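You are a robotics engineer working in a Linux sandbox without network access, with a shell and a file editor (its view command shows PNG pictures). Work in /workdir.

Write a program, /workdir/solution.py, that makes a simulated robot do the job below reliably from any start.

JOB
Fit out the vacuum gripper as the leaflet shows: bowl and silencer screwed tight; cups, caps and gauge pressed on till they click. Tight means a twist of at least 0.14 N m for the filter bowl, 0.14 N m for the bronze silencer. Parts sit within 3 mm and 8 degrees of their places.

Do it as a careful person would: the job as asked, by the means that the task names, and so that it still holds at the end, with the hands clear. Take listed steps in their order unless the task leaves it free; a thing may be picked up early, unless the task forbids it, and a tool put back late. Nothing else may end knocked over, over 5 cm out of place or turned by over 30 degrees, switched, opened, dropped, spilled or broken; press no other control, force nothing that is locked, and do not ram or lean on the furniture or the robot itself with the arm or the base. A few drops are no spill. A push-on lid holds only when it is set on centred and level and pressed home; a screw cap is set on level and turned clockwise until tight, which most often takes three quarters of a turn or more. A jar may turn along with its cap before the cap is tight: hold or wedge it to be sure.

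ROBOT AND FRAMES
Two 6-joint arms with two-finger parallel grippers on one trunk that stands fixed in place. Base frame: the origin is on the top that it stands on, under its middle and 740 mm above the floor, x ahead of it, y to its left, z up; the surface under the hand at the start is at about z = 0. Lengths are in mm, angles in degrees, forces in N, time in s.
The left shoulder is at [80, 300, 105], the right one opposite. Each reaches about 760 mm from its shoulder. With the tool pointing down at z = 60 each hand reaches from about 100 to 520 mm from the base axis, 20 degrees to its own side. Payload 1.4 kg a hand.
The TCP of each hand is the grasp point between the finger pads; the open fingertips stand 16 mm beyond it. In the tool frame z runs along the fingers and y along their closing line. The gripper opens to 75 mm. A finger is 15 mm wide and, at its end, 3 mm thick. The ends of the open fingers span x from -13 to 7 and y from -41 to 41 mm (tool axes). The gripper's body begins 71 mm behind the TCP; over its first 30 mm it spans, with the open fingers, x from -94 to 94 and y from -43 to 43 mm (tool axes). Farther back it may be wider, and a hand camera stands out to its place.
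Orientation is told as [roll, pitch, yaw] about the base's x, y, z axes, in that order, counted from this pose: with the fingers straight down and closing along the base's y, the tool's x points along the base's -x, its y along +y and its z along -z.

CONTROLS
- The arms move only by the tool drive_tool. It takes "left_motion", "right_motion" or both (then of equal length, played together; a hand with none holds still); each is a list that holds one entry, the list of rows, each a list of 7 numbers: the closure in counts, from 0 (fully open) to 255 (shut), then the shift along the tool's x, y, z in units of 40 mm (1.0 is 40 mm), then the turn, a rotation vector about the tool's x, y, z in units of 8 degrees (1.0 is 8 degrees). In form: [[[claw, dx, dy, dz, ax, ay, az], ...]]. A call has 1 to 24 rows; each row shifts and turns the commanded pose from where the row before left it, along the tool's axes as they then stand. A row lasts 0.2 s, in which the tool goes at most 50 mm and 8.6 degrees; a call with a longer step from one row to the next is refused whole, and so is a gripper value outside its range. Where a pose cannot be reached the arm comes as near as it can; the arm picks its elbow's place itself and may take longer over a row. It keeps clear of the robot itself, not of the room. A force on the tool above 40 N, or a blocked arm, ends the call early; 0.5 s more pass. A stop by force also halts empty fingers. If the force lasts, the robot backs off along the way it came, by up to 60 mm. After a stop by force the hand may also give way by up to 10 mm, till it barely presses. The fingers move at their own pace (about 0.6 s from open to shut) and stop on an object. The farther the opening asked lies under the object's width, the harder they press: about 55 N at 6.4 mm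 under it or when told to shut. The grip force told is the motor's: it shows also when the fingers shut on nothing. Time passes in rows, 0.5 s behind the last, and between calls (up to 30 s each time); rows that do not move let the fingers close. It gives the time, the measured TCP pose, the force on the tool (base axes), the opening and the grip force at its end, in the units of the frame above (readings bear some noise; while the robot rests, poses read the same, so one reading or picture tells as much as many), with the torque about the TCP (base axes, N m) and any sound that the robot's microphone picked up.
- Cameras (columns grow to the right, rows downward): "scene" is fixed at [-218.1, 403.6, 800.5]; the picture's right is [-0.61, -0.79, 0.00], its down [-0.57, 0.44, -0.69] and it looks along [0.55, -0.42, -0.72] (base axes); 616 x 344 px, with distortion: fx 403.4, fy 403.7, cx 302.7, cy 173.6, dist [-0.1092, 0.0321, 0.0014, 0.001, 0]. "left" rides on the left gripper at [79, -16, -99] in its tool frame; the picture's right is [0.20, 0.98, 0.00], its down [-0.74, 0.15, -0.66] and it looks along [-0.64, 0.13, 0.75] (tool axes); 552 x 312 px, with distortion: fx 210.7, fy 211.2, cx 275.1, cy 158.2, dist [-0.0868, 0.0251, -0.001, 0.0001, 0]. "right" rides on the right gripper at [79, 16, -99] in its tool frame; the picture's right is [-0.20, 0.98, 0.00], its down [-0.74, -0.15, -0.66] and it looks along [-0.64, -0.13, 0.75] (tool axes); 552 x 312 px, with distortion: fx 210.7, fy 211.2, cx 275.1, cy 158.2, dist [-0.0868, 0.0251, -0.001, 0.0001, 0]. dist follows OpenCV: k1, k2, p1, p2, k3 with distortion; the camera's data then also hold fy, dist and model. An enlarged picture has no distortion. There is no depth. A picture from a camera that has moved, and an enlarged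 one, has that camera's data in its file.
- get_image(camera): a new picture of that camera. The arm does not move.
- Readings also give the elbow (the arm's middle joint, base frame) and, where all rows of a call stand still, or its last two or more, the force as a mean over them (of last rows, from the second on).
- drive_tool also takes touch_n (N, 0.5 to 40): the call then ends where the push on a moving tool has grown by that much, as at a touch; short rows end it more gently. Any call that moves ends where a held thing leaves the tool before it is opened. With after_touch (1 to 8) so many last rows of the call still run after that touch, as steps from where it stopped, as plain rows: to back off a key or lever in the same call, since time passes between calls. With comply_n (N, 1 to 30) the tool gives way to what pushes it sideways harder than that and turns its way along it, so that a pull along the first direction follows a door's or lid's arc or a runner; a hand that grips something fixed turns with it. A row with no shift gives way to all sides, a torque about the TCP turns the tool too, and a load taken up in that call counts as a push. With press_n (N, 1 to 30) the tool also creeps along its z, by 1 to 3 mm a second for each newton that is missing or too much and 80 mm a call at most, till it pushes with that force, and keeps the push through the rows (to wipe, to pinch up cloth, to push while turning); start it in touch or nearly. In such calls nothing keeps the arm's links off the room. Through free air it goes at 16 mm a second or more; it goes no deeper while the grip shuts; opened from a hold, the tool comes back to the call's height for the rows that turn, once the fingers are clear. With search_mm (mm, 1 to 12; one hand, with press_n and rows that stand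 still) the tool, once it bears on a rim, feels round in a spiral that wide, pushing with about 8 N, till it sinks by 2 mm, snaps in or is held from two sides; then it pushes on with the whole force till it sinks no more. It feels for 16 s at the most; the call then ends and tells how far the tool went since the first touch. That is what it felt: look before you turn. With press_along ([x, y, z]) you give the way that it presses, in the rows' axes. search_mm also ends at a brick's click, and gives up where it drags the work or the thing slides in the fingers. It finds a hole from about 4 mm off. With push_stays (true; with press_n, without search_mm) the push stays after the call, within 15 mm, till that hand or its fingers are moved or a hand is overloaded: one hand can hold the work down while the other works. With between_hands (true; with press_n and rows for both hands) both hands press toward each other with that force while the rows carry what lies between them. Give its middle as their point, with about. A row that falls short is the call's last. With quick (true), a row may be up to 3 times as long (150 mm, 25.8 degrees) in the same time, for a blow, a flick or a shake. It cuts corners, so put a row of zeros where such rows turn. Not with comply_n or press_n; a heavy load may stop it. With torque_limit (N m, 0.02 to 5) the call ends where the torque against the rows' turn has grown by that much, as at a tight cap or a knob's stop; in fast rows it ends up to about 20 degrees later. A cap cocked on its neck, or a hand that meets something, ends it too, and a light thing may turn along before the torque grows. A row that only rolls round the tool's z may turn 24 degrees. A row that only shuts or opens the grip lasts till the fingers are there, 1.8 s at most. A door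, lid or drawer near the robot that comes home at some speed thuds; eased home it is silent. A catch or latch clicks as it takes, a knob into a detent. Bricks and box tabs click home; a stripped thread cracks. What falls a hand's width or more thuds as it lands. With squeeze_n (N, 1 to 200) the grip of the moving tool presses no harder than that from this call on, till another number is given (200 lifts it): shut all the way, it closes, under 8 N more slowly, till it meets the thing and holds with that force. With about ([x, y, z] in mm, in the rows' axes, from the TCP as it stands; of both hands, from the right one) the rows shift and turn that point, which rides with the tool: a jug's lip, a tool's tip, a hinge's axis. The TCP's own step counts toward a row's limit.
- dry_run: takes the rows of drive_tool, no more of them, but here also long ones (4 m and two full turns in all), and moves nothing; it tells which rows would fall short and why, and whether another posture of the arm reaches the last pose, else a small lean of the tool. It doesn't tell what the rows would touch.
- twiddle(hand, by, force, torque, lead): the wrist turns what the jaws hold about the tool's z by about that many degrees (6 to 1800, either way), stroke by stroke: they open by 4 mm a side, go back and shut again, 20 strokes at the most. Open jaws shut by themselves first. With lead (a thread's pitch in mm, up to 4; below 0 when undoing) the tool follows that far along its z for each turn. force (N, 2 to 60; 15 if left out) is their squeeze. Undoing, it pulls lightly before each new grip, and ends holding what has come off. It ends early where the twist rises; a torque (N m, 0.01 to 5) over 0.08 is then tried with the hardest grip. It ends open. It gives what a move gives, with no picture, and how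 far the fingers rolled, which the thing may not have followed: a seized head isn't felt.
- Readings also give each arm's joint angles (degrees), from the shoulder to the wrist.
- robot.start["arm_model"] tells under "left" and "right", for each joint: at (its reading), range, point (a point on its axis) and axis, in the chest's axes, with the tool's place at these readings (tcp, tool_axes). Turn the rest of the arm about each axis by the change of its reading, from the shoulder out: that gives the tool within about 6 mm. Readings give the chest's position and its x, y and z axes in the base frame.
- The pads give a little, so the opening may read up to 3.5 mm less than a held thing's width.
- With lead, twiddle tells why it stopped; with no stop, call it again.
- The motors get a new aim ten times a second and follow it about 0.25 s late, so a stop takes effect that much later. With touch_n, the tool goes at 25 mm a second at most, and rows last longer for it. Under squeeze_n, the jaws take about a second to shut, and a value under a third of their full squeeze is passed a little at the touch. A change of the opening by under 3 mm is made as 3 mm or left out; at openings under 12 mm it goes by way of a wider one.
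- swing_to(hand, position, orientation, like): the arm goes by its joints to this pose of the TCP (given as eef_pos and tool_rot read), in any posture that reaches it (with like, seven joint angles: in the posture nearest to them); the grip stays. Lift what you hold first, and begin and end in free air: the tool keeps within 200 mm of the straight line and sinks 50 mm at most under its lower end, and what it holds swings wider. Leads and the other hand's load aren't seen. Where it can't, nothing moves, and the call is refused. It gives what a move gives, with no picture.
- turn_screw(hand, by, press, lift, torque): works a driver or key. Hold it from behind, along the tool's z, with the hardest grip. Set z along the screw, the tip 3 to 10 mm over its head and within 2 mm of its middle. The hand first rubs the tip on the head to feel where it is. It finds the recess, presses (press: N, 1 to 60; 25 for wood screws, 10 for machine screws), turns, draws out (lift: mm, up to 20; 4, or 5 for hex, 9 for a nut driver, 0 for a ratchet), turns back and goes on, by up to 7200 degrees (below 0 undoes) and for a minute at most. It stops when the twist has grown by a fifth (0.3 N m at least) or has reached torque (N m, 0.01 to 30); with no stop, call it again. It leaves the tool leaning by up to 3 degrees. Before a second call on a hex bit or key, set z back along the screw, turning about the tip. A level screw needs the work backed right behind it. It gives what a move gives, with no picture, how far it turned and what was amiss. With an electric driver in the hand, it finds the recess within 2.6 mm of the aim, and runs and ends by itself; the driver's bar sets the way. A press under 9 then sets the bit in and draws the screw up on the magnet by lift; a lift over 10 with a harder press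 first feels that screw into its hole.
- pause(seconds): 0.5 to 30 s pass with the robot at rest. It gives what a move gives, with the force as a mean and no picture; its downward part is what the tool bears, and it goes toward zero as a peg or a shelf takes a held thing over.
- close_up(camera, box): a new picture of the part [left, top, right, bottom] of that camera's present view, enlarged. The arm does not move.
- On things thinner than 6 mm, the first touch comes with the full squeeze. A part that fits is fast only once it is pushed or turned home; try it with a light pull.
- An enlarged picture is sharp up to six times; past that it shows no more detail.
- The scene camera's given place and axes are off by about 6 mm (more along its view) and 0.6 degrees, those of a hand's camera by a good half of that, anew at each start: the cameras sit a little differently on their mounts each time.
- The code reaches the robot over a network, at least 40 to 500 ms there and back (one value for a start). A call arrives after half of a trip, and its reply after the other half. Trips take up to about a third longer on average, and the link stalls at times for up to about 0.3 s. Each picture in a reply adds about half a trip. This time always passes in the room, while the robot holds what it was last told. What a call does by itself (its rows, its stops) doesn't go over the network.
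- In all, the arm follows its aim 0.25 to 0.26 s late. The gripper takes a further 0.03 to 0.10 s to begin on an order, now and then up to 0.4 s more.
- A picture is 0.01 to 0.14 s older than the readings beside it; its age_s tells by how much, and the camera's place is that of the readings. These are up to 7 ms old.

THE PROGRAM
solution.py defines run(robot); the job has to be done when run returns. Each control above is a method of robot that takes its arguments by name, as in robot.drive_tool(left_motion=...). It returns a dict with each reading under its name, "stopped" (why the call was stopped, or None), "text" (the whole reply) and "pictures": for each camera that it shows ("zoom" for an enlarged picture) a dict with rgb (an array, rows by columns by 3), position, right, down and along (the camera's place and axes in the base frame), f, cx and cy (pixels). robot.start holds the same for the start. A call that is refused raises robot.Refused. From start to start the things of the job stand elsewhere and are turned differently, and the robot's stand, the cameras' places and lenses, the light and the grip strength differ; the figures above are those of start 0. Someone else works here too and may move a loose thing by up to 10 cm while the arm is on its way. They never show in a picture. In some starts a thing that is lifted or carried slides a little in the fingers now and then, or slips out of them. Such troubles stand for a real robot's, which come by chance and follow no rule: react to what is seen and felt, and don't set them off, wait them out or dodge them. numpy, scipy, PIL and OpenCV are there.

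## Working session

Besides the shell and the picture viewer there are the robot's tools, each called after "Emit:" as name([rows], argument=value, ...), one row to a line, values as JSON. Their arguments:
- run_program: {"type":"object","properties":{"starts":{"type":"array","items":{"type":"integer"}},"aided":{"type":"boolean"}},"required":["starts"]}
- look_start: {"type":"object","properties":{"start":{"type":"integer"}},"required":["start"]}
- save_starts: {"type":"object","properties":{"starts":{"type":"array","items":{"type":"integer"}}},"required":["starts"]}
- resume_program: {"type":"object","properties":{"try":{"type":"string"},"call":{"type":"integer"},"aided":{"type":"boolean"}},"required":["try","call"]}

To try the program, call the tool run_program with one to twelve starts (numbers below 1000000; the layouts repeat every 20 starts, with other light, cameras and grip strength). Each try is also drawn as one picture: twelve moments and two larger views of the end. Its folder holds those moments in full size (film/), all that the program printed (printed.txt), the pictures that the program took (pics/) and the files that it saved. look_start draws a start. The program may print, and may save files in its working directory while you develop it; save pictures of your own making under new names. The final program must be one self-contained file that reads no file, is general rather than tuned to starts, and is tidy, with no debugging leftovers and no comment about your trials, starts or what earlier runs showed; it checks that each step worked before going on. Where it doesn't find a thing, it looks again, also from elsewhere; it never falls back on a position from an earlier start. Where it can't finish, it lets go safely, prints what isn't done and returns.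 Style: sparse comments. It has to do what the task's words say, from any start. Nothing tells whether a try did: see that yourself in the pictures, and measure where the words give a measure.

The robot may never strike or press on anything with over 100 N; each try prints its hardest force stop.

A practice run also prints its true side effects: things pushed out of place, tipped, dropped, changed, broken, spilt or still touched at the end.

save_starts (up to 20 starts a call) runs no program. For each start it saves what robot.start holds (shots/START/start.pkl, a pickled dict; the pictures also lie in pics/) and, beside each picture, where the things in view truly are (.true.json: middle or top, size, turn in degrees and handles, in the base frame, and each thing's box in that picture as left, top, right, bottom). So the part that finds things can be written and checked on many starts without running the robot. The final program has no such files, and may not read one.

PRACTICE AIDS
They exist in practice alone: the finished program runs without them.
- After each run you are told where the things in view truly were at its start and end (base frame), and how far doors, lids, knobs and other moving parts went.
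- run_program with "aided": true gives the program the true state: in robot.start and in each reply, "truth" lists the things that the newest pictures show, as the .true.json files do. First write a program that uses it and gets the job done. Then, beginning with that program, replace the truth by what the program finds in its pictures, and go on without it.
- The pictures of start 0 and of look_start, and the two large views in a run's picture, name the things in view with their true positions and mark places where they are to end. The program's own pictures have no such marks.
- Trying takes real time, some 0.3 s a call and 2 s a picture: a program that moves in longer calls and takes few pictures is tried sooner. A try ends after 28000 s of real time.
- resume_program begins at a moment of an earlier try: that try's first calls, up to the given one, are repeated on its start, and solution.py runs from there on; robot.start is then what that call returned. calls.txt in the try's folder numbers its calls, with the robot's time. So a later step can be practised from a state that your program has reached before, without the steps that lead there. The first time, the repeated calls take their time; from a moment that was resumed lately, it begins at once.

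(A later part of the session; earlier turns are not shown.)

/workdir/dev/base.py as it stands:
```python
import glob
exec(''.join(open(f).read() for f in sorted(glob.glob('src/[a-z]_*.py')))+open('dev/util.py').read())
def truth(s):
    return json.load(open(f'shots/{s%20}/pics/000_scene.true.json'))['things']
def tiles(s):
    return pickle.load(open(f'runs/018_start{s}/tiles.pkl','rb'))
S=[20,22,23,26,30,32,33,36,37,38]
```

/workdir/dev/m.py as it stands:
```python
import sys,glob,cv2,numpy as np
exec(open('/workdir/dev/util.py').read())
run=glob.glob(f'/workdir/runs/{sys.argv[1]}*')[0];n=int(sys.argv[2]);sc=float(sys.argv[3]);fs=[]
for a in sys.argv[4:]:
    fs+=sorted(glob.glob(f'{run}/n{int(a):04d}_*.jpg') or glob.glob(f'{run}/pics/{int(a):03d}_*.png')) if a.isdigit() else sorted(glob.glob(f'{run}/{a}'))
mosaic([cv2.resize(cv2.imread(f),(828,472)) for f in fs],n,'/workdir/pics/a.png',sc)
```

```bash
cd /workdir && cat src/c_vision.py src/e_plan.py
```

```text
# ---------------------------------------------------------------- pictures and edge fitting

def hidden(P, eye, things):
    """Which points are covered, seen from the eye, by things given as (shape, pose)."""
    ray, far = unit(eye - P), norm(eye - P, axis=1)
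    covered = np.zeros(len(P), bool)
    for shape, T in things:
        to = move(T, shape.centre) - P
        t = (to * ray).sum(1)
        i = np.flatnonzero(~covered & (t > -shape.bound) & ((to * to).sum(1) - t * t < shape.bound ** 2))
        if len(i):
            back = inv(T)
            covered[i] = shape.blocks(move(back, P[i]), unit(ray[i] @ back[:3, :3].T), far[i])
    return covered


def sample(image, u):
    flat = u.reshape(len(u), -1, 2).astype(np.float32)
    values = cv2.remap(image, flat[..., 0], flat[..., 1], cv2.INTER_LINEAR, borderMode=cv2.BORDER_REPLICATE)
    return values.reshape(u.shape[:-1] + image.shape[2:])


class View:
    """A picture; T is the camera's pose, at first as it was read."""
    BORDER = 160

    def __init__(self, picture):
        self.rgb = np.asarray(picture['rgb'], np.float32)
        self.f, self.middle = picture['f'], np.array([picture['cx'], picture['cy']])
        axes = Rot.from_matrix(np.array([picture['right'], picture['down'], picture['along']]).T)
        self.T = pose(picture['position'], axes.as_matrix())
        self.size = np.array(self.rgb.shape[1::-1])
        self.masked = np.zeros(self.rgb.shape[:2], np.uint8)
        self.tone = np.sqrt(self.rgb / 255 + .01)
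        self.smooth = cv2.GaussianBlur(self.tone, (0, 0), .7)
        self.grain = np.median(norm(self.smooth[:, 2:] - self.smooth[:, :-2], axis=2)) / 2
        self.edge_maps = None

    def pixel(self, Q):
        return Q[..., :2] / np.maximum(Q[..., 2:], 1) * self.f + self.middle

    def project(self, P):
        return self.pixel(move(inv(self.T), P))

    def ground(self, u, z):
        ray = np.concatenate([(u - self.middle) / self.f, np.ones(np.shape(u)[:-1] + (1,))], -1) @ self.T[:3, :3].T
        return self.T[:3, 3] + ray * (z - self.T[2, 3]) / np.minimum(ray[..., 2:], -1e-3)

    def shows(self, u):
        x, y = np.clip(u, 0, self.size - 1).astype(int).T
        return ((u > 2) & (u < self.size - 3)).all(1) & (self.masked[y, x] == 0)

    def hull(self, u, grow=0):
        mask = np.zeros_like(self.masked)
        corners = cv2.convexHull(np.round(np.clip(u, -1e4, 1e4)).astype(np.int32))
        cv2.fillConvexPoly(mask, corners, 1)
        if grow:
            cv2.polylines(mask, [corners], True, 1, int(2 * grow))
        return mask

    def trace(self, M, P, D):
        """Pixels, edge normals and camera coordinates of edge points P with directions D under the pose M."""
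        Q = move(M, P)
        u = self.pixel(Q)
        t = unit(self.pixel(Q + .05 * D @ M[:3, :3].T) - u)
        return u, np.c_[-t[:, 1], t[:, 0]], Q

    def nearest_edges(self, u, n, reach):
        s = np.arange(-reach - 1.5, reach + 1.6, .5)
        line = u[:, None] + s[:, None] * n[:, None]
        along = n[:, None, ::-1] * [1, -1]
        profile = sum(sample(self.smooth, line + k * along) for k in (-1.5, 0, 1.5)) / 3
        slope = norm(profile[:, 3:] - profile[:, :-3], axis=2) / 1.5
        a, b, c = slope[:, :-2], slope[:, 1:-1], slope[:, 2:]
        offset = (s[2:-3] + .25) + .25 * (a - c) / np.minimum(a - 2 * b + c, -1e-9)
        peak = (b >= a) & (b > c) & (b > max(.007, 1.7 * self.grain))
        strength = np.where(peak, np.minimum(b / .06, 1), 0)
        best = (np.sqrt(strength) * np.exp(-2 * np.minimum(abs(offset) / reach, 5) ** 2)).argmax(1)
        i = np.arange(len(u))
        return np.where(peak[i, best], offset[i, best], 0), strength[i, best]

    def best_shifts(self, u, n, reach):
        """The shifts that lay the most edge points on edges of their direction, with their scores."""
        if self.edge_maps is None:
            soft = cv2.GaussianBlur(self.tone, (0, 0), 1.)
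            gx, gy = cv2.Sobel(soft, cv2.CV_32F, 1, 0) / 8, cv2.Sobel(soft, cv2.CV_32F, 0, 1) / 8
            a, b = (gx * gx - gy * gy).sum(2), 2 * (gx * gy).sum(2)
            power, way = np.hypot(a, b), np.arctan2(b, a) / 2
            maps = [power / (power + .018 ** 2) * np.cos(way - k * np.pi / 8) ** 8 for k in range(8)]
            maps = [cv2.GaussianBlur(cv2.dilate(m, np.ones((2, 2))), (0, 0), 1.2) - .08 for m in maps]
            self.edge_maps = [np.pad(m * (self.masked == 0), self.BORDER) for m in maps]
        reach = int(min(reach, self.BORDER / 2 - 1))
        ways = np.round(np.arctan2(n[:, 1], n[:, 0]) * 8 / np.pi).astype(int) % 8
        near = ((u > -reach) & (u < self.size + reach)).all(1)
        total = np.zeros((2 * reach + 1,) * 2, np.float32)
        for (x, y), k in zip(np.round(u[near] + .5).astype(int) + self.BORDER - reach, ways[near]):
            total += self.edge_maps[k][y:y + 2 * reach + 1, x:x + 2 * reach + 1]
        peaks = np.argwhere(total == cv2.dilate(total, np.ones((5, 5))))
        return [(total[y, x], np.array([x, y]) - reach) for y, x in peaks[np.argsort(-total[tuple(peaks.T)])[:4]]]


class Fit:
    """Fits a rigid set of things to the edges in a view.

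    M takes the set's frame to the camera's. Each column of `freedom` is a twist in the
    set's frame (mm, degrees) of the size by which M may be wrong.
    """

    def __init__(self, view, things, M, freedom, covers=()):
        self.view, self.things, self.covers = view, things, list(covers)
        self.start, self.freedom = M, freedom
        self.x = np.zeros(freedom.shape[1])
        self.share = self.count = self.score = 0

    @property
    def M(self):
        return self.start @ twist(self.freedom @ self.x)

    def spread(self):
        return self.freedom @ inv(self.information) @ self.freedom.T

    def outline(self):
        eye = inv(self.M)[:3, 3]
        edges = []
        for shape, T in self.things:
            P, D = shape.edges(move(inv(T), eye))
            edges.append((move(T, P), D @ T[:3, :3].T))
        P, D = join(edges)
        Q = move(self.M, P)
        keep = (Q[:, 2] > 20) & (abs(self.view.pixel(Q) - self.view.size / 2) < self.view.size / 2 + 80).all(1)
        keep[keep] = ~hidden(P[keep], eye, list(self.things) + self.covers)
        return P[keep], D[keep]

    def flow(self, P):
        """How the points' pixels change with x."""
        u = self.view.pixel(move(self.M, P))
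        steps = [self.start @ twist(self.freedom @ (self.x + e)) for e in np.eye(len(self.x)) * 1e-3]
        return np.stack([self.view.pixel(move(M, P)) - u for M in steps], -1) * 1e3

    def guesses(self, spread=3., step=2.2):
        """Tries the ways in which the outline may deform, each with all shifts; the best come first."""
        P, D = self.outline()
        thin = slice(None, None, 1 + len(P) // 350)
        P, D = P[thin], D[thin]
        if len(P) < 12:
            return []
        flow = self.flow(P)
        shift = flow.mean(0)
        to_x = shift.T @ inv(shift @ shift.T + np.eye(2))
        still = np.eye(len(self.x)) - to_x @ shift
        _, sizes, modes = np.linalg.svd(((flow - shift) @ still).reshape(-1, len(self.x)), full_matrices=False)
        tries = np.zeros((1, len(self.x)))
        for size, mode in zip(sizes[:3] / np.sqrt(len(P)), modes @ still.T):
            n = min(int(.75 * spread * size / step), 3)
            tries = (tries[:, None] + np.arange(-n, n + 1)[:, None] * mode * .75 * spread / (n + .5)).reshape(-1, len(self.x))
        reach = spread * norm(shift, 2) + 2
        found = []
        for x in self.x + tries:
            u, n, _ = self.view.trace(self.start @ twist(self.freedom @ x), P, D)
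            found += [(score, x + to_x @ d) for score, d in self.view.best_shifts(u, n, reach)]
        distinct = []
        for _, x in sorted(found, key=lambda f: -f[0])[:60]:
            if all(np.sqrt(((flow @ (x - other)) ** 2).sum(1).mean()) > 3 for other in distinct):
                distinct.append(x)
        return distinct

    def solve(self, tries=5):
        """The best of the fits that grow from the first guesses; more are tried while none is good."""
        fits = [self]
        for k, x in enumerate(self.guesses()[:7]):
            if k >= tries and max(fit.share for fit in fits) > .66:
                break
            fit = Fit(self.view, self.things, self.start, self.freedom, self.covers)
            fit.x = x
            fits.append(fit.refine() if 0 < fit.refine().share < .66 else fit)
        return max(fits, key=lambda fit: fit.score - fit.x @ fit.x / 4 if fit.count else -1e9)

    def refine(self, reaches=(6, 4, 3, 3, 2, 2)):
        for k, reach in enumerate(reaches):
            if k in (0, 2):
                outline = self.outline()
            u, n, _ = self.view.trace(self.M, *outline)
            seen = self.view.shows(u)
            if seen.sum() < 12:
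                self.share = self.count = self.score = 0
                return self
            gap, strength = self.view.nearest_edges(u[seen], n[seen], reach)
            J = (self.flow(outline[0][seen]) * n[seen, :, None]).sum(1)
            dx = np.zeros_like(self.x)
            for _ in range(6):
                w = strength / (1 + (4 * (gap - J @ dx) / reach) ** 2)
                self.information = J.T @ (J * w[:, None]) + np.eye(len(dx))
                dx = np.linalg.solve(self.information, J.T @ (w * gap) - self.x)
            self.x = self.x + dx
        hit = (strength > 0) & (abs(gap - J @ dx) < .8)
        self.count, self.share, self.score = hit.sum(), hit.mean(), np.sqrt(strength)[hit].sum()
        return self


def freedoms(shift, turn, about=(0, 0, 0), axes=np.eye(3)):
    """Twists along and around the given axes through a point; zero sizes are left out."""
    columns = [np.r_[s * a, 0, 0, 0] for s, a in zip(np.broadcast_to(shift, 3), axes.T) if s]
    columns += [np.r_[np.cross(about, np.radians(t * a)), t * a] for t, a in zip(np.broadcast_to(turn, 3), axes.T) if t]
    return np.array(columns).T


# ---------------------------------------------------------------- planning

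LEANS = (0, 7, 14, 21, 28)
TURNS = np.array([pose(R=spin(Z * turn)) for turn in range(0, 360, 10)])
HARD = 60
Grasp = namedtuple('Grasp', 'cost part arm tool hold opening')


def rate(arm, tools, rise, opening, things):
    """A cost for each tool pose, low where it and the pose above it are roomy and well in reach."""
    cost = np.full(len(tools), 1e4)
    i = np.flatnonzero((tools[:, 2, 2] < -.45) & (abs(tools[:, 2, 1]) < .2))
    both = np.stack([tools[i], pose(Z * rise) @ tools[i]], 1)
    q, margin = arm.postures(both.reshape(-1, 4, 4))
    margin = margin.reshape(-1, 2).min(1)
    room = np.zeros(len(i))
    room[margin > 1] = clearance(both[margin > 1].reshape(-1, 4, 4), arm.points(opening), things, 30).reshape(-1, 2).min(1)
    cost[i] = 40 / np.maximum(room - 1.5, .01) + 30 / np.maximum(margin - 1, .01) + abs(q[::2, 5]) / 100
    for tool in arm.refused:
        cost[apart(tools, tool) < 35] += 2 * HARD
    return cost


class Planner:
    """Finds the cheapest way for a part to its place: straight there, or by way of the table."""

    def __init__(self, bench, part, place):
        self.arms, self.part, self.kind, self.things = bench.arms, part, part.kind, bench.obstacles(part)
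        self.goal = bench.calibration.manifold() @ pose((*place, part.kind.seat))
        self.open, self.ajar = part.kind.width + 20, part.kind.width + 11
        self.known_stops = {}

    def mountings(self, arm, hold):
        """Tool poses all round the place, and their costs."""
        kind, tools, lean = self.kind, self.goal @ TURNS @ inv(hold), angle(hold[:3, 2], -Z)
        cost = rate(arm, tools, kind.clear - kind.seat + 10, self.ajar, self.things) + 100 * max(hold[0, 2] - .1, 0)
        if kind.screws:
            strokes = np.cumprod([np.roll(cost < HARD, k) for k in range(24)], 0).sum(0)
            return cost + 60 / np.maximum(strokes - 2, .1) + (lean / 4.5) ** 2, tools
        return cost + (lean / 9) ** 2, tools

    def spots(self, arms, count):
        """Free places on the table within reach of these arms, the best first."""
        grid = np.array([(x, y, 0.) for x in range(120, 480, 20) for y in range(-520, 521, 20)])
        room = np.min([shape.distance(move(inv(T), grid + Z * 15)) for shape, T in self.things], 0)
        reach = np.max([abs(norm(grid - arm.chain.base, axis=1) - 320) for arm in arms], 0)
        merit = np.minimum(room, 90) - np.maximum(reach - 60, 0) / 2 - norm(grid - self.part.centre, axis=1) / 40
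        merit[room < self.kind.shape.bound + 12] = -np.inf
        for _ in range(count):
            best = grid[merit.argmax()]
            merit[norm(grid - best, axis=1) < 45] = -np.inf
            yield best

    def stops(self, arm):
        """Poses in which this arm may leave the part on the table, with the cost of going on from there."""
        kind, upright = self.kind, self.part.standing
        rest, last, hold = min(((self.mountings(other, kind.hold(lean))[0].min(), other, kind.hold(lean))
                                for other in self.arms for lean in LEANS), key=lambda way: way[0])
        poses, costs = [], []
        for spot in [*self.spots((arm, last), 5), *self.spots((arm,), 0 if arm is last or upright else 3)]:
            around = pose(spot) @ TURNS
            again = rate(last, around @ inv(hold), kind.grip + 18, self.open, self.things).min()
            for tilt in kind.stands:
                poses.append(around @ kind.resting(tilt))
                costs.append(np.full(len(around), rest + 10 + (again if upright else min(again, 25)) + abs(tilt) / 2))
            if not upright:
                holds = [kind.hold(lean) @ flip for lean in (-48, 58) for flip in TURNS[::18]]
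                tools = np.vstack([around @ kind.resting(90) @ inv(other) for other in holds])
                again = np.min([rate(other, tools, kind.width + 14, self.open, self.things).reshape(4, -1) for other in self.arms], (0, 1))
                for tilt in (90, 108):
                    poses += [around @ kind.resting(tilt) @ flip for flip in TURNS[::18]]
                    costs += [rest + 45 + np.minimum(again, 40) + (tilt - 90) / 3] * 2
        return np.reshape(poses, (-1, 4, 4)), np.ravel(costs)

    def aside(self, arm, hold):
        """A last resort that suits any hold: the cost of leaving the part on the table just as it is held, and its pose."""
        tools = np.array([pose(spot, tool_axes(0, -lean, yaw)) for spot in self.spots((arm,), 4)
                          for yaw in range(0, 360, 20) for lean in (0, 25)])
        tools[:, 2, 3] += 5 - lowest(tools, np.vstack([arm.points(self.ajar), move(hold, self.kind.points)]))
        cost = rate(arm, tools, 25, self.ajar, self.things)
        return 3 * HARD + cost.min(), tools[cost.argmin()] @ hold

    def onward(self, arm, hold, direct=True, limit=1e4):
        """The cheapest next move with the part in this hold: its cost and a pose on the table, or None to mount it."""
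        best = self.mountings(arm, hold)[0].min() if direct else 1e4, None
        if min(best[0], limit) > 22:
            if arm not in self.known_stops:
                self.known_stops[arm] = self.stops(arm)
            poses, costs = self.known_stops[arm]
            i = np.flatnonzero(costs + 3 < min(best[0], limit))
            if len(i):
                costs = costs[i] + rate(arm, poses[i] @ inv(hold), 25, self.ajar, self.things)
                best = min(best, (costs.min(), poses[i[costs.argmin()]]), key=lambda way: way[0])
        if min(best[0], limit) > 3 * HARD:
            best = min(best, self.aside(arm, hold), key=lambda way: way[0])
        return best

    def best_grasp(self, arm, tools, holds, opening, extra):
        """The best of these ways to take the part: roomy, upright and with a clear view."""
        part, cost = self.part, rate(arm, tools, self.part.hover, opening, self.things)
        eyes, free = arm.eyes(tools[cost < HARD]), cost < HARD
        cost = np.where(free, cost + extra + (np.degrees(np.arccos(-tools[:, 2, 2].clip(-1, 1))) / 18) ** 2, np.inf)
        cost[free] += 25 * part.unseen(eyes + Z * part.hover, self.things) + 10 * part.unseen(eyes, self.things)
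        i = cost.argmin()
        return Grasp(cost[i], part, arm, tools[i], holds[i], opening)

    def pick(self):
        """The cheapest grasp by which the part gets to its place, or None."""
        grasps, best = [], None
        for arm in self.arms:
            for lean in (-28, -14) + LEANS if self.part.standing else range(-180, 180, 6):
                hold = self.kind.hold(lean)
                tools = self.part.T @ TURNS @ inv(hold)
                if tools[:, 2, 2].min() < -.45:
                    grasps.append(self.best_grasp(arm, tools, [hold] * len(tools), self.open, 40 * abs(tools[:, 2, 1])))
        for grasp in sorted(grasps, key=lambda grasp: grasp.cost):
            limit = best.cost - grasp.cost if best else 1e4
            if grasp.cost < np.inf and limit > 3:
                rest = self.onward(grasp.arm, grasp.hold, limit=limit)[0]
                best = grasp._replace(cost=grasp.cost + rest) if rest < limit else best
        return best

    def rescue(self):
        """Any grasp that gets the part out of a tight spot, by its ends or askew if need be; or None."""
        T, kind, grasps = self.part.T, self.kind, []
        P = move(T, kind.points)
        along = move(T, np.linspace(Z * 4, Z * (kind.shape.height - 4), 5)[0 if kind.stands else 3:])
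        depths = np.minimum(6, along[:, 2] - P[:, 2].min() - 4.5)
        for yaw in range(0, 360, 10):
            across = spin(Z * yaw) @ Y
            middles = along + np.outer(((P @ across).max() + (P @ across).min()) / 2 - along @ across, across)
            tools = np.array([pose(middle, tool_axes(0, lean, yaw)) @ pose(Z * (depth - 16))
                              for middle, depth in zip(middles, depths) if depth > 2 for lean in range(-45, 46, 9)])
            askew = 15 * abs(np.sin(2 * np.arccos(np.clip(across @ T[:3, 2], -1, 1))))
            grasps += [self.best_grasp(arm, tools, inv(tools) @ T, np.ptp(P @ across) + play, askew + 100 / play)
                       for arm in self.arms for play in (9, 18)]
        best = min(grasps, key=lambda grasp: grasp.cost)
        return best if best.cost < np.inf else None
```

```bash
cd /workdir && cat src/d_arm.py; cat dev/t48.py; cat dev/x12.py
```

```text
# ---------------------------------------------------------------- arms

ROW_UNITS = np.array([40, 40, 40, 8, 8, 8])
HIGH = np.array([0, 10, 65, 75, 90, 0])


class Trouble(Exception):
    """A step has not worked; the weight tells how much patience that costs."""

    def __init__(self, why, weight=1):
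        super().__init__(why)
        self.weight = weight


def hand_points(width, camera_y):
    """Points on the outside of fingers, gripper body, wrist and camera, in the tool frame."""
    points = []
    for z, back, thick in [(16, -6, 3), (8, -12, 4.5), (0, -19, 6), (-11, -30, 8), (-22, -41, 13),
                           (-33, -54, 18), (-42, -75, 24), (-50, -97, 31), (-65, -97, 31)]:
        points += [(x, side * (width / 2 + t), z) for x in np.linspace(back, 7, 2 + int((7 - back) / 14))
                   for t in (0, thick) for side in (-1, 1)]
    points += [(x, y, z) for x in (-95, -60, -25, 10) for y in (-48, -16, 16, 48) for z in (-60, -90)]
    points += [(-44 + 33 * np.cos(t), 33 * np.sin(t), z) for t in np.arange(6) * np.pi / 3 for z in (-130, -180, -230)]
    points += [(x, camera_y + y, z) for x, z in [(30, -112), (55, -108), (70, -104), (87, -89), (101, -106), (84, -122)]
               for y in (-22, 0, 22)]
    return np.array(points, float)


def apart(A, B):
    """How much tool poses differ, a degree counting as nearly two mm."""
    return norm((A - B)[..., :3, :] * [70, 70, 70, 1], axis=(-2, -1))


def lowest(tools, points):
    return (tools[:, 2, :3] @ points.T).min(1) + tools[:, 2, 3]


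def clearance(tools, points, things, most=45):
    """Least distance of the points, carried by each tool pose, from the table and the things."""
    P = (points @ tools[:, :3, :3].transpose(0, 2, 1) + tools[:, None, :3, 3]).reshape(-1, 3)
    least = np.minimum(P[:, 2] + np.tile(4 * (points[:, 2] > -25), len(tools)), most)
    order = np.argsort(P[:, 2])
    x, y, z = P[order].T.copy()
    for shape, T in things:
        middle, half = move(T, shape.centre), abs(T[:3, :3]) @ shape.half + most
        n = np.searchsorted(z, middle[2] + half[2])
        near = order[:n][(abs(x[:n] - middle[0]) < half[0]) & (abs(y[:n] - middle[1]) < half[1])]
        if len(near):
            least[near] = np.minimum(least[near], shape.distance((P[near] - T[:3, 3]) @ T[:3, :3]))
    return least.reshape(len(tools), len(points)).min(1)


class Chain:
    """Kinematics of one arm, for many postures at once. Points in the arm's upright plane are complex numbers."""

    def __init__(self, model, chest):
        used = [0, 1, 3, 4, 5, 6]
        self.limits = np.array(model['range'])[used]
        points, axes = np.array(model['point'])[used] + chest, unit(np.array(model['axis'])[used])
        tool = pose(np.array(model['tcp']) + chest, Rot.from_matrix(np.array(model['tool_axes']).T).as_matrix())
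        wrist = points[5] + axes[5] * ((points[4] - points[5]) @ axes[5])
        self.base, self.wrist = points[0] * [1, 1, 0], move(inv(tool), wrist)
        outward = unit((wrist - self.base) * [1, 1, 0]) + 1j * Z
        joints = (np.array([*points[1:4], wrist]) - self.base) @ outward
        self.shoulder, (self.upper, self.fore) = joints[0], abs(np.diff(joints[:3]))
        self.hand = (joints[3] - joints[2]) * np.exp(-1j * np.angle(1j * (tool[:3, 2] @ outward)))
        self.signs = np.sign([axes[0, 2], 1, 1, 1, axes[4] @ outward.real, -axes[5] @ tool[:3, 2]])
        self.zero = np.array(model['at'])[used] - self.signs * self.angles(tool[None])[0][0]

    def angles(self, T):
        wrist = T[:, :3, 3] + T[:, :3, :3] @ self.wrist - self.base
        heading = np.arctan2(wrist[:, 1], wrist[:, 0])
        R = rolled(2, -heading) @ T[:, :3, :3] * [-1, 1, -1]
        pitch, yaw, roll = np.arctan2(R[:, 0, 2], R[:, 2, 2]), -np.arcsin(R[:, 1, 2].clip(-1, 1)), np.arctan2(R[:, 1, 0], R[:, 1, 1])
        span = norm(wrist[:, :2], axis=1) + 1j * wrist[:, 2] - self.hand * np.exp(-1j * pitch) - self.shoulder
        cos = (abs(span) ** 2 - self.upper ** 2 - self.fore ** 2) / (2 * self.upper * self.fore)
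        bend = np.arccos(cos.clip(-1, 1))
        rise = -np.angle(span / (self.upper + self.fore * np.exp(-1j * bend)))
        return np.degrees(np.c_[heading, rise, bend, pitch - rise - bend, yaw, roll]), abs(cos) < .995

    def forward(self, q):
        """Tool poses, and how far the hand stands out from each of the three joints that bear it."""
        a = np.radians(self.signs * (np.atleast_2d(q) - self.zero))
        pitches = np.cumsum(a[:, 1:4], 1)
        links = [self.upper, self.fore, self.hand] * np.exp(-1j * pitches)
        wrist = self.shoulder + links.sum(1)
        R = rolled(1, pitches[:, 2]) @ rolled(0, a[:, 4]) @ rolled(2, a[:, 5]) * [-1, 1, -1]
        T = np.tile(np.eye(4), (len(a), 1, 1))
        T[:, :3, :3] = rolled(2, a[:, 0]) @ R
        T[:, :3, 3] = self.base + np.c_[wrist.real * np.cos(a[:, 0]), wrist.real * np.sin(a[:, 0]), wrist.imag] - T[:, :3, :3] @ self.wrist
        return T, np.cumsum(links.real[:, ::-1], 1)[:, ::-1] + 35 * R[:, 0, 2:]

    def inverse(self, T):
        """Postures for the tool poses, and which of them are within the arm's length."""
        angles, within = self.angles(np.reshape(T, (-1, 4, 4)))
        return self.zero + self.signs * angles, within


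class Calibration:
    """What the readings get wrong, learnt from pictures.

    The state holds the manifold's place (x, y, yaw) and, for each arm, six joint offsets,
    the sag of three joints and the six errors of the camera's mount.
    """
    SLOTS = {'left': slice(3, 18), 'right': slice(18, 33)}

    def __init__(self):
        self.x = np.r_[0, 0, 0, 2 * ([0] * 6 + [.4, .9, .7] + [0] * 6)].astype(float)
        self.x[0] = 350
        self.cov = np.diag(np.r_[20, 20, 3, 2 * ([1.2, 1.2, 1.5, 2.5, 2.5, 2.5] + [.4] * 3 + [3.5] * 3 + [.25] * 3)] ** 2)

    def manifold(self, x=None):
        x = self.x if x is None else x
        return pose((x[0], x[1], DECK), spin(Z * x[2]))

    def slopes(self, misfit, x):
        here = misfit(x)
        return here, np.array([misfit(x + e) - here for e in np.eye(len(x)) * 1e-3]).T * 1e3

    def update(self, misfit, noise):
        x = self.x
        for _ in range(2):
            here, H = self.slopes(misfit, x)
            gain = self.cov @ H.T @ inv(H @ self.cov @ H.T + noise)
            x = self.x - gain @ (here + H @ (self.x - x))
        self.x, self.cov = x, self.cov - gain @ H @ self.cov


class Arm:
    def __init__(self, robot, side, calibration):
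        self.robot, self.side, self.calibration = robot, side, calibration
        self.chain = Chain(robot.start['arm_model'][side], np.array(robot.start['chest position']))
        self.opening, self.held, self.hold, self.snapped = 75., None, None, False
        self.random = np.random.default_rng(0)
        self.take(robot.start)
        self.command, self.free_lag, self.refused = self.read, Z * 0, []
        self.nominal_mount = inv(self.read) @ View(robot.start['pictures'][side]).T

    def take(self, reply):
        self.reply = reply
        self.read = pose(reply[self.side + '_eef_pos'], tool_axes(*reply[self.side + '_tool_rot']))
        self.q = self.chain.inverse(self.read)[0][0]
        self.width = reply[self.side + '_width']
        self.force, self.torque = np.array(reply[self.side + '_wrist_force']), np.array(reply[self.side + '_torque'])
        self.snapped |= 'snap' in reply['text'] or 'click' in reply['text']
        return reply

    def holding(self):
        return self.held is not None and self.width > .45 * self.held.kind.width

    def points(self, width):
        return hand_points(width, self.nominal_mount[1, 3])

    def heading(self, point):
        return np.degrees(np.arctan2(*(point - self.chain.base)[1::-1]))

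    def errors(self, x):
        return (self.calibration.x if x is None else x)[Calibration.SLOTS[self.side]]

    def joint_errors(self, q, x=None):
        e = self.errors(x)
        return e[:6] + np.pad(self.chain.forward(q)[1] / 300 * e[6:9], ((0, 0), (1, 2)))

    def true_tools(self, q, x=None):
        return self.chain.forward(q + self.joint_errors(q, x))[0]

    def tool(self, x=None):
        return self.true_tools(self.q, x)[0]

    def mount(self, x=None):
        return self.nominal_mount @ twist(self.errors(x)[9:])

    def eyes(self, tools):
        return np.reshape(tools @ self.mount(), (-1, 4, 4))[:, :3, 3]

    def postures(self, tools):
        """Joint readings that put the true tool at these poses, and their margins."""
        true, within = self.chain.inverse(tools)
        q = true - self.joint_errors(true - self.joint_errors(true))
        room = np.minimum(q - self.chain.limits[:, 0], self.chain.limits[:, 1] - q).min(1)
        return q, np.where(within, room, -90)

    def look(self, zoom, point=None):
        """A picture around a point of the tool frame, with the fingers masked."""
        whole = self.robot.start['pictures'][self.side]
        size = np.array(np.shape(whole['rgb'])[1::-1])
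        Q = move(inv(self.mount()), Z * 16. if point is None else point)
        half = size / 2 / zoom
        middle = np.clip(Q[:2] / max(Q[2], 1) * whole['f'] + [whole['cx'], whole['cy']], half, size - half)
        box = [int(round(v)) for v in (*(middle - half), *(middle + half))]
        view = View(self.robot.close_up(camera=self.side, box=box)['pictures']['zoom'])
        view.T = self.tool() @ self.mount()
        self.mask_hand(view, self.width)
        return view

    def mask_hand(self, view, width):
        for points in [(piece + Y * width / 2) * [1, side, 1] for piece in FINGER for side in (-1, 1)] + [PALM]:
            view.masked |= view.hull(view.pixel(move(inv(self.mount()), points)), view.f / 130)

    def rows(self, reads, start=None):
        start = self.chain.forward(self.q)[0][0] if start is None else start
        claw = float(np.clip(255 * (1 - self.opening / 75), 0, 255))
        steps = [twist_of(inv(a) @ b) for a, b in zip([start, *reads], reads)]
        return [[claw, *map(float, step / ROW_UNITS)] for step in steps]

    def drive(self, rows, **options):
        """Plays the rows; True if all of them were done."""
        for i in range(0, len(rows), 24):
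            reply = self.take(self.robot.drive_tool(**{self.side + '_motion': [rows[i:i + 24]]}, **options))
            if reply['stopped'] or 'out of reach' in reply['text']:
                self.command = self.read
                return False
            for row in rows[i:i + 24]:
                self.command = self.command @ twist(np.array(row[1:]) * ROW_UNITS)
        return True

    def lag(self):
        """How far the tool is from where it was sent; it grows with the push on it."""
        return self.read[:3, 3] - self.command[:3, 3]

    def wait(self, rows=1, **options):
        return self.drive(self.rows(self.chain.forward(np.tile(self.q, (rows, 1)))[0]), **options)

    def spread(self, opening, **options):
        self.opening = opening
        return self.wait(**options)

    def line(self, goal, step=12., turn=4., **options):
        start, end = self.chain.forward(np.vstack([self.q, self.postures(goal)[0]]))[0]
        way = twist_of(inv(start) @ end)
        n = int(max(norm(way[:3]) / step, norm(way[3:]) / turn)) + 1
        return self.drive(self.rows([blend(start, end, (i + 1) / n) for i in range(n)] + [end]), **options)

    def settle(self, goal, within, slack, tries=4):
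        """Corrects till the tool is within so many mm of the goal, sideways and in height."""
        for k in range(tries):
            error = goal[:3, 3] - self.tool()[:3, 3]
            if norm(error[:2]) < within and abs(error[2]) < slack and norm(twist_of(inv(self.tool()) @ goal)[3:]) < 1:
                break
            if not self.line(blend(self.tool(), goal, .7 if k else .9), 6., 2.):
                return False
        return True

    def foot(self, site):
        return (inv(site) @ self.tool() @ self.hold)[:3, 3]

    def steer(self, site, shift, step=5.):
        """Shifts the held part in the site's axes and brings its axis nearer to the site's."""
        T = self.tool() @ self.hold
        R = spin(.6 * spin_of(turn_onto(T[:3, 2], site[:3, 2]))) @ T[:3, :3]
        return self.line(pose(T[:3, 3] + site[:3, :3] @ shift, R) @ inv(self.hold), step)

    def centre(self, site, height, within, slack):
        """Brings the held part's foot to this height over the site, and notes the lag in free air."""
        for _ in range(6):
            error = self.foot(site) - Z * height
            if norm(error[:2]) < within and abs(error[2]) < slack:
                break
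            self.steer(site, -.7 * error)
        self.free_lag = self.lag()

    def pressed(self):
        return (self.lag() - self.free_lag)[2]

    def lower(self, site, height, give):
        """Steers the held part down over the site till its foot is at the height or it snaps in.

        False if the arm gives that many mm before, or the foot strays."""
        for _ in range(40):
            foot, pressed = self.foot(site), self.pressed()
            if self.snapped or norm(foot[:2]) > 3.5:
                break
            if foot[2] < height:
                return True
            step = (give - pressed) / 2 if pressed > 4 else (foot[2] - height - 6) / 2
            if pressed > give or self.force[2] > 33:
                break
            if not self.steer(site, np.r_[-.6 * foot[:2] * (pressed < 4), -np.clip(step, 2.5, 8)]):
                break
        return self.snapped

    def turn(self, site, degrees, step=7.5, **options):
        """Turns the tool about the site's axis."""
        n = int(abs(degrees) / step) + 1
        tools = np.array([site @ pose(R=spin(Z * degrees * min(i + 1, n) / n)) @ inv(site) @ self.tool() for i in range(n + 1)])
        return self.drive(self.rows(self.chain.forward(self.postures(tools)[0])[0]), **options)

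    def unload(self, rise=0):
        """Takes the push off the tool by sending it to where it is."""
        goal = shifted(self.read, Z * rise - self.free_lag)
        n = int(norm(goal[:3, 3] - self.command[:3, 3]) / 10) + 1
        self.drive(self.rows([blend(self.command, goal, (i + 1) / n) for i in range(n)] + [goal], self.command))

    def rise(self, height, step=12.):
        """Straight up, leaning the tool where the wrist would not allow that."""
        self.line(self.true_tools(self.raised(self.q, height))[0], step)

    def raised(self, q, height):
        T = shifted(self.true_tools(q)[0], Z * height)
        outward = unit((T[:3, 3] - self.chain.base) * [1, 1, 0])
        leaned = [pose(T[:3, 3], spin(np.cross(outward, Z) * lean) @ T[:3, :3]) for lean in range(0, 50, 3)]
        postures, margin = self.postures(np.array(leaned))
        return postures[np.argmax(margin > 2)] if margin.max() > 2 else q

    def path(self, corners, pace):
        """Postures along straight lines in joint space, a row's length apart and eased at both ends."""
        dense = np.vstack([np.linspace(a, b, 40) for a, b in zip(corners, corners[1:])])
        T = self.chain.forward(dense)[0]
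        turns = norm(spin_of(T[:-1, :3, :3].transpose(0, 2, 1) @ T[1:, :3, :3]), axis=1)
        length = np.r_[0, np.cumsum(np.maximum(norm(np.diff(T[:, :3, 3], axis=0), axis=1) / pace, turns / 7.) + 1e-6)]
        n = int(length[-1]) + 3
        steps = np.minimum(1, np.minimum(np.arange(1, n + 1) / 2, np.arange(n, 0, -1) / 3))
        at = np.cumsum(steps) / steps.sum() * length[-1]
        return np.array([np.interp(at, length, joint) for joint in dense.T]).T

    def allowed(self, path, beyond):
        some = np.array([*path[np.linspace(0, len(path) - 1, min(24 - len(beyond), len(path))).round().astype(int)], *beyond])
        reply = self.robot.dry_run(**{self.side + '_motion': [self.rows(self.chain.forward(some)[0])]})
        return 'would fall short' not in reply['text']

    def route(self, goal, beyond, points, things):
        """A way through free air to the goal posture, from where the postures beyond are allowed too; or None.

        It keeps above loose things, which may have moved."""
        ends = self.true_tools(np.array([self.q, goal]))
        room, low = np.minimum(clearance(ends, points, things), 12), lowest(ends, points)

        def free(a, b):
            tools = self.true_tools(self.path([a, b], 12.))
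            away = apart(tools[:, None], ends)
            aside = norm(tools[:, None, :2, 3] - ends[:, :2, 3], axis=2)
            return ((lowest(tools, points) > np.minimum(62, (low - 12 + .7 * aside).min(1))).all()
                    and (clearance(tools, points, things) > np.minimum(20, (room - 3 + away / 6).min(1))).all())

        random = self.random
        mixed = self.q + (goal - self.q) * random.integers(0, 3, (80, 6)) / 2
        mixed += random.uniform(0, 1, (80, 1)) * [0, 1, 1, 1, 1, 0] * (HIGH - mixed) + random.normal(0, [12, 4, 4, 8, 8, 15], (80, 6))
        mixed = mixed.clip(self.chain.limits[:, 0] + 4, self.chain.limits[:, 1] - 4)
        nodes = np.array([self.q, goal] + [self.raised(q, height) for q in (self.q, goal) for height in (20, 45, 75, 120)]
                         + list(mixed[clearance(self.true_tools(mixed), points, things) > 25]))
        tools = self.true_tools(nodes)
        lengths, checked = 30 + apart(tools[:, None], tools) + norm(nodes[:, None] - nodes, axis=2), set()
        while True:
            before = dijkstra(lengths, indices=0, return_predecessors=True)[1]
            way = [1]
            while way[0] > 0:
                way.insert(0, before[way[0]])
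            if way[0] < 0:
                return None
            legs = list(zip(way, way[1:]))
            for a, b in legs:
                if (a, b) not in checked and not free(nodes[a], nodes[b]):
                    break
                checked.add((a, b))
            else:
                path = self.path(nodes[way], 32.)
                if self.allowed(path, beyond):
                    return path
                a, b = max(legs, key=lambda leg: lengths[leg])
                if not self.allowed(np.array([goal]), beyond):
                    return None
            lengths[a, b] = lengths[b, a] = np.inf

    def follow(self, path):
        reads = self.chain.forward(path)[0]
        fading = np.clip(1 - np.arange(1, len(path) + 1) / 6, 0, 1)
        offset = twist_of(inv(self.read) @ self.command)
        return self.drive(self.rows([T @ twist(offset * s) for T, s in zip(reads, fading)], self.command))


exec(open('dev/t21.py').read().split("if __name__")[0])
b=bench('runs/028_start105/state_2.pkl');W=b.calibration.manifold();b.loose=[p for p in b.loose if p.kind is not ELEMENT]
spots=move(W,np.array([(x,y,0.) for x in range(-44,45,22) for y in range(-132,140,22)]));ims=[]
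for n in (207,208,215,219,220):
    v=vload(f'runs/028_start105/v0{n}_near.pkl')
    for kind in (ELEMENT,BOWL,GAUGE)[:1+2*(n in(208,220))]:
        t=time.time();s,k,T=make_out(v,kind,spots,b.obstacles());print(n,kind.name,round(s,2),T is not None and (move(T,kind.shape.centre),T[:3,2]),round(time.time()-t,1))
        ims.append(label(show(v,[Fit(v,[(kind.shape,pose())],inv(v.T)@T,np.zeros((6,1)))] if s else [],1),f'{n} {kind.name} {s:.2f}'))
mosaic(ims,3,scale=.85)
main=whole
```

```bash
cd /workdir && cat dev/t21.py | head -60; cat dev/head.py; ls runs/029_start110 | grep -c . ; ls runs/029_start110/state* runs/029_start101/state* runs/029_start105/state* runs/029_start107/state*
```

```text
exec(open('dev/base.py').read())
class R: pass
NAMES={'blanking cap':CAP,'filter element':ELEMENT,'filter bowl':BOWL,'ejector cartridge':CARTRIDGE,'bronze silencer':SILENCER,'vacuum gauge':GAUGE,'spacer sleeve':SLEEVE,'suction cup':CUP}
def bench(path):
    d=pickle.load(open(path,'rb'));r=R();r.start=d['start'];b=Bench(r);b.calibration.x,b.calibration.cov=d['x'],d['cov']
    b.loose=[Part(KINDS[k],T) for k,T in d['loose']];b.fitted=[Part(KINDS[k],T) for k,T in d['fitted']];b.leaflet,b.stand=d['leaflet'],d['stand'];return b
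if __name__=='__main__':
  for s in (43,59):
    b=bench(f'runs/019_start{s}/state_seen.pkl')
    for p in sorted(b.loose,key=lambda p:KINDS.index(p.kind)):
        if p.kind in(SLEEVE,CUP) and s==59: continue
        place=np.array(p.kind.places[0]);t=time.time();c,arm,tool,hold=Planner(b,p,place).pick();t=time.time()-t
        if arm is None: print(p.kind.name,'none');continue
        c2,stop=Planner(b,p,place).onward(arm,hold)
        print(f'{p.kind.name:15s} tilt {angle(p.T[:3,2],Z):.0f} cost {c:.1f} {arm.side} pick tilt {angle(tool[:3,2],-Z):.0f} lean {angle(hold[:3,2],-Z):.0f} cpu {t:.1f}',stop is not None and (stop[:3,3].round(),round(angle(stop[:3,2],Z))))
import pickle, time, traceback, os, glob, sys
np.set_printoptions(suppress=True,linewidth=200,precision=1)
VERBOSE=False;KEEP=True;SPY=None
class Spy:
    def __init__(s,r): s.r=r; s.start=r.start; s.Refused=r.Refused; s.log=[]; s.n=0; s.truth=r.start.get('truth'); s.t=0; s.last=''
    def __getattr__(s,name):
        f=getattr(s.r,name)
        def call(**k):
            r=f(**k); s.n+=1; s.t=r.get('time_s',s.t)
            if r.get('truth'): s.truth=r['truth']
            s.log.append((name,k,{a:b for a,b in r.items() if a not in('pictures','truth')}))
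            x=[l for l in r['text'].split('\n') if l and not l.startswith(('left_','right_','chest','time_s','left joints','right joints','the right tool went','the left tool went','truth'))and l!=s.last and name not in('close_up',) and l!='every row is in reach']
            for l in x:
                if l.startswith('stops so far'): s.last=l
            if x: print(f'      [{s.n}] {name}:',' | '.join(x)[:400])
            return r
        return call
def note(what,view,fits,text,fit=None):
    n=SPY.n
    im=(255*(view.rgb[:,:,::-1]/255)**.7).astype(np.uint8);im[view.masked>0]//=2;im=cv2.resize(im,None,fx=1.5,fy=1.5,interpolation=cv2.INTER_CUBIC)
    for f in fits:
        u,_,_=view.trace(f.M,*f.outline())
        for x,y in u[view.shows(u)]: cv2.circle(im,(int((x+.5)*12-4),int((y+.5)*12-4)),5,(255,0,255),-1,cv2.LINE_AA,3)
    cv2.putText(im,f'{n} {what} {text}',(3,18),0,.65,(0,255,255),2);cv2.imwrite(f'n{n:04d}_{what}.jpg',im)
    if KEEP: pickle.dump(dict(rgb=view.rgb.astype(np.uint8),f=view.f,middle=view.middle,T=view.T,masked=np.packbits(view.masked),
       fit=fit and dict(M=fit.M,start=fit.start,freedom=fit.freedom,share=fit.share,count=fit.count)),open(f'v{n:04d}_{what}.pkl','wb'))
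def after(owner,name):
    def deco(g):
        f=owner[name] if isinstance(owner,dict) else getattr(owner,name)
        def w(*a,**k):
            r=f(*a,**k);g(r,sys._getframe(1).f_code.co_name,*a,**k);return r
        owner.__setitem__(name,w) if isinstance(owner,dict) else setattr(owner,name,w)
    return deco
def before(owner,name):
    def deco(g):
        f=getattr(owner,name)
        def w(*a,**k):
            g(*a,**k);return f(*a,**k)
        setattr(owner,name,w)
    return deco
def state(arm,site,tag=''):
    now=inv(site)@arm.tool()@arm.hold;print('   ',tag,'foot',now[:3,3],'lean',np.degrees(now[:2,2]),'F',arm.force,'tq',arm.torque*100,'lag',arm.lag(),'w',arm.width,'#',SPY.n)
@after(Fit,'solve')
def _(fit,who,*a,**k):
    what=who.replace('sight_','');text=f'{fit.share:.2f} {fit.count}'
    if VERBOSE or fit.share<.55: print(f'      [{SPY.n}] {what} {text}',fit.freedom@fit.x)
    if what=='held': print(f'    held {text}',fit.freedom@fit.x,'#',SPY.n)
    note(what,fit.view,[fit],text,fit)
@after(globals(),'recognise')
def _(found,who,view,kinds,level=0):
    note('near',view,[Fit(view,[(k.shape if k else STAND,pose())],inv(view.T)@T,np.zeros((6,1))) for s,k,T in found],' '.join(f'{k.name[:9] if k else "stand"} {s:.2f}' for s,k,T in found))
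@after(globals(),'make_out')
def _(r,who,view,kind,*a):
    print('      make_out',kind.name,round(r[0],2));note('edge',view,[Fit(view,[(kind.shape,pose())],inv(view.T)@r[2],np.zeros((6,1)))] if r[0] else [],f'{r[0]:.2f}')
@after(globals(),'blobs')
def _(r,who,view,*a):
    if who=='survey': note('wide',view,[],'')
@after(globals(),'locate_manifold')
def _(r,*a): print('manifold',r)
@after(globals(),'locate_leaflet')
def _(r,*a): print('leaflet',twist_of(r[0]@inv(LEAFLET_LEAN)),r[1])
@after(Arm,'lower')
def _(r,who,arm,site,*a): state(arm,site,f'{who} {r}')
@after(Bench,'ease')
def _(r,who,b,arm,site): state(arm,site,f'eased {r}')
@after(Arm,'turn')
def _(r,who,arm,site,deg,*a,**k):
    if who in('screw','wiggle'): state(arm,site,f'turn {deg} {r} twist {-arm.torque@arm.tool()[:3,2]:.2f}')
@after(Bench,'sight_placed')
def _(r,who,b,arm,kind,place): print('   result',None if r is None else round(r-kind.seat,1))
@before(Bench,'pick')
def _(b,part,arm,tool,hold,opening): print(part.kind.name,'plan','RESCUE'*part.stuck,f'open {opening:.0f} along {abs(hold[1,2]):.1f}',arm.side,'tilt',round(angle(tool[:3,2],-Z)),'lean',round(np.degrees(np.arctan2(-hold[0,2],-hold[2,2]))),'at',part.centre,'#',SPY.n)
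@before(Bench,'set_down')
def _(b,arm,T): print('   set down',T[:3,3],round(angle(T[:3,2],Z)),'#',SPY.n)
@before(Bench,'recover')
def _(b): print('   TROUBLE #',SPY.n)
@before(Bench,'survey')
def _(b,w,most): print('   survey',most,[k and k.name for k in b.missing()],'#',SPY.n)
@before(Bench,'search_deck')
def _(b): print('   search deck #',SPY.n)
@after(Bench,'install')
def _(r,who,b,*a): save(b,str(len(b.fitted)))
@after(Bench,'prepare')
def _(r,who,b): print('missing',[k and k.name for k in b.missing()]);save(b,'0')
def save(b,tag):
    P=lambda p:(KINDS.index(p.kind),p.T)
    pickle.dump(dict(n=b.robot.n,x=b.calibration.x,cov=b.calibration.cov,loose=[P(p) for p in b.loose],fitted=[P(p) for p in b.fitted],leaflet=b.leaflet,stand=b.stand,
      arms=[(a.opening,a.held and P(a.held),a.hold,a.reply_now(),a.nominal_mount,a.command) for a in b.arms],start={k:v for k,v in b.robot.start.items() if k!='truth'}),open(f'state_{tag}.pkl','wb'))
    print('saved',tag,'at call',b.robot.n,'t',b.robot.t)
Arm.reply_now=lambda a:{k:v for k,v in a.reply.items() if k not in('pictures','truth')}
def restore(robot,path):
    d=pickle.load(open('/workdir/runs/'+path,'rb'));robot.start=d['start'];robot.n=d['n'];b=Bench(robot);b.calibration.x,b.calibration.cov=d['x'],d['cov']
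    P=lambda p:Part(KINDS[p[0]],p[1])
    b.loose=[P(p) for p in d['loose']];b.fitted=[P(p) for p in d['fitted']];b.leaflet,b.stand=d.get('leaflet'),d.get('stand')
    for a,(o,h,H,r,m,*c) in zip(b.arms,d['arms']): a.opening,a.held,a.hold=o,h and P(h),H;a.take(r);a.command=a.read if len(c)==0 else c[0]
    return b
whole=run
def run(robot):
    global SPY
    SPY=robot=Spy(robot);out=sys.stdout;sys.stdout=open('log.txt','w',buffering=1);t0=time.process_time();end='done'
    try: main(robot)
    except Exception as e: traceback.print_exc(file=sys.stdout);end=repr(e)
    sys.stdout.close();sys.stdout=out
    print(end,open('log.txt').read().splitlines()[-1][:200],'calls',robot.n,'t',robot.t,'cpu',round(time.process_time()-t0))
    pickle.dump(robot.log,open('log.pkl','wb'))
932
runs/029_start101/state_0.pkl
runs/029_start101/state_1.pkl
runs/029_start101/state_2.pkl
runs/029_start101/state_3.pkl
runs/029_start101/state_4.pkl
runs/029_start101/state_5.pkl
runs/029_start101/state_6.pkl
runs/029_start105/state_0.pkl
runs/029_start105/state_1.pkl
runs/029_start105/state_2.pkl
runs/029_start105/state_3.pkl
runs/029_start105/state_4.pkl
runs/029_start107/state_0.pkl
runs/029_start107/state_1.pkl
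runs/029_start107/state_2.pkl
runs/029_start107/state_3.pkl
runs/029_start107/state_4.pkl
runs/029_start110/state_0.pkl
runs/029_start110/state_1.pkl
runs/029_start110/state_2.pkl
runs/029_start110/state_3.pkl
```

```bash
cd /workdir && cat dev/base.py; python3 dev/m.py 029_start110 3 0.6 356 364 2>&1 | tail -1; cp pics/a.png pics/b1.png; python3 dev/m.py 029_start101 3 0.6 1017; cp pics/a.png pics/b2.png; python3 - <<E
import cv2,numpy as np
a=cv2.imread('pics/b1.png');b=cv2.imread('pics/b2.png');print(a.shape,b.shape)
w=max(a.shape[1],b.shape[1]);p=lambda i:np.pad(i,((0,0),(0,w-i.shape[1]),(0,0)))
cv2.imwrite('pics/a.png',np.vstack([p(a),p(b)]))
E
```

```text
import glob
exec(''.join(open(f).read() for f in sorted(glob.glob('src/[a-z]_*.py')))+open('dev/util.py').read())
def truth(s):
    return json.load(open(f'shots/{s%20}/pics/000_scene.true.json'))['things']
def tiles(s):
    return pickle.load(open(f'runs/018_start{s}/tiles.pkl','rb'))
S=[20,22,23,26,30,32,33,36,37,38]
(283, 1490, 3) (283, 1490, 3)
```

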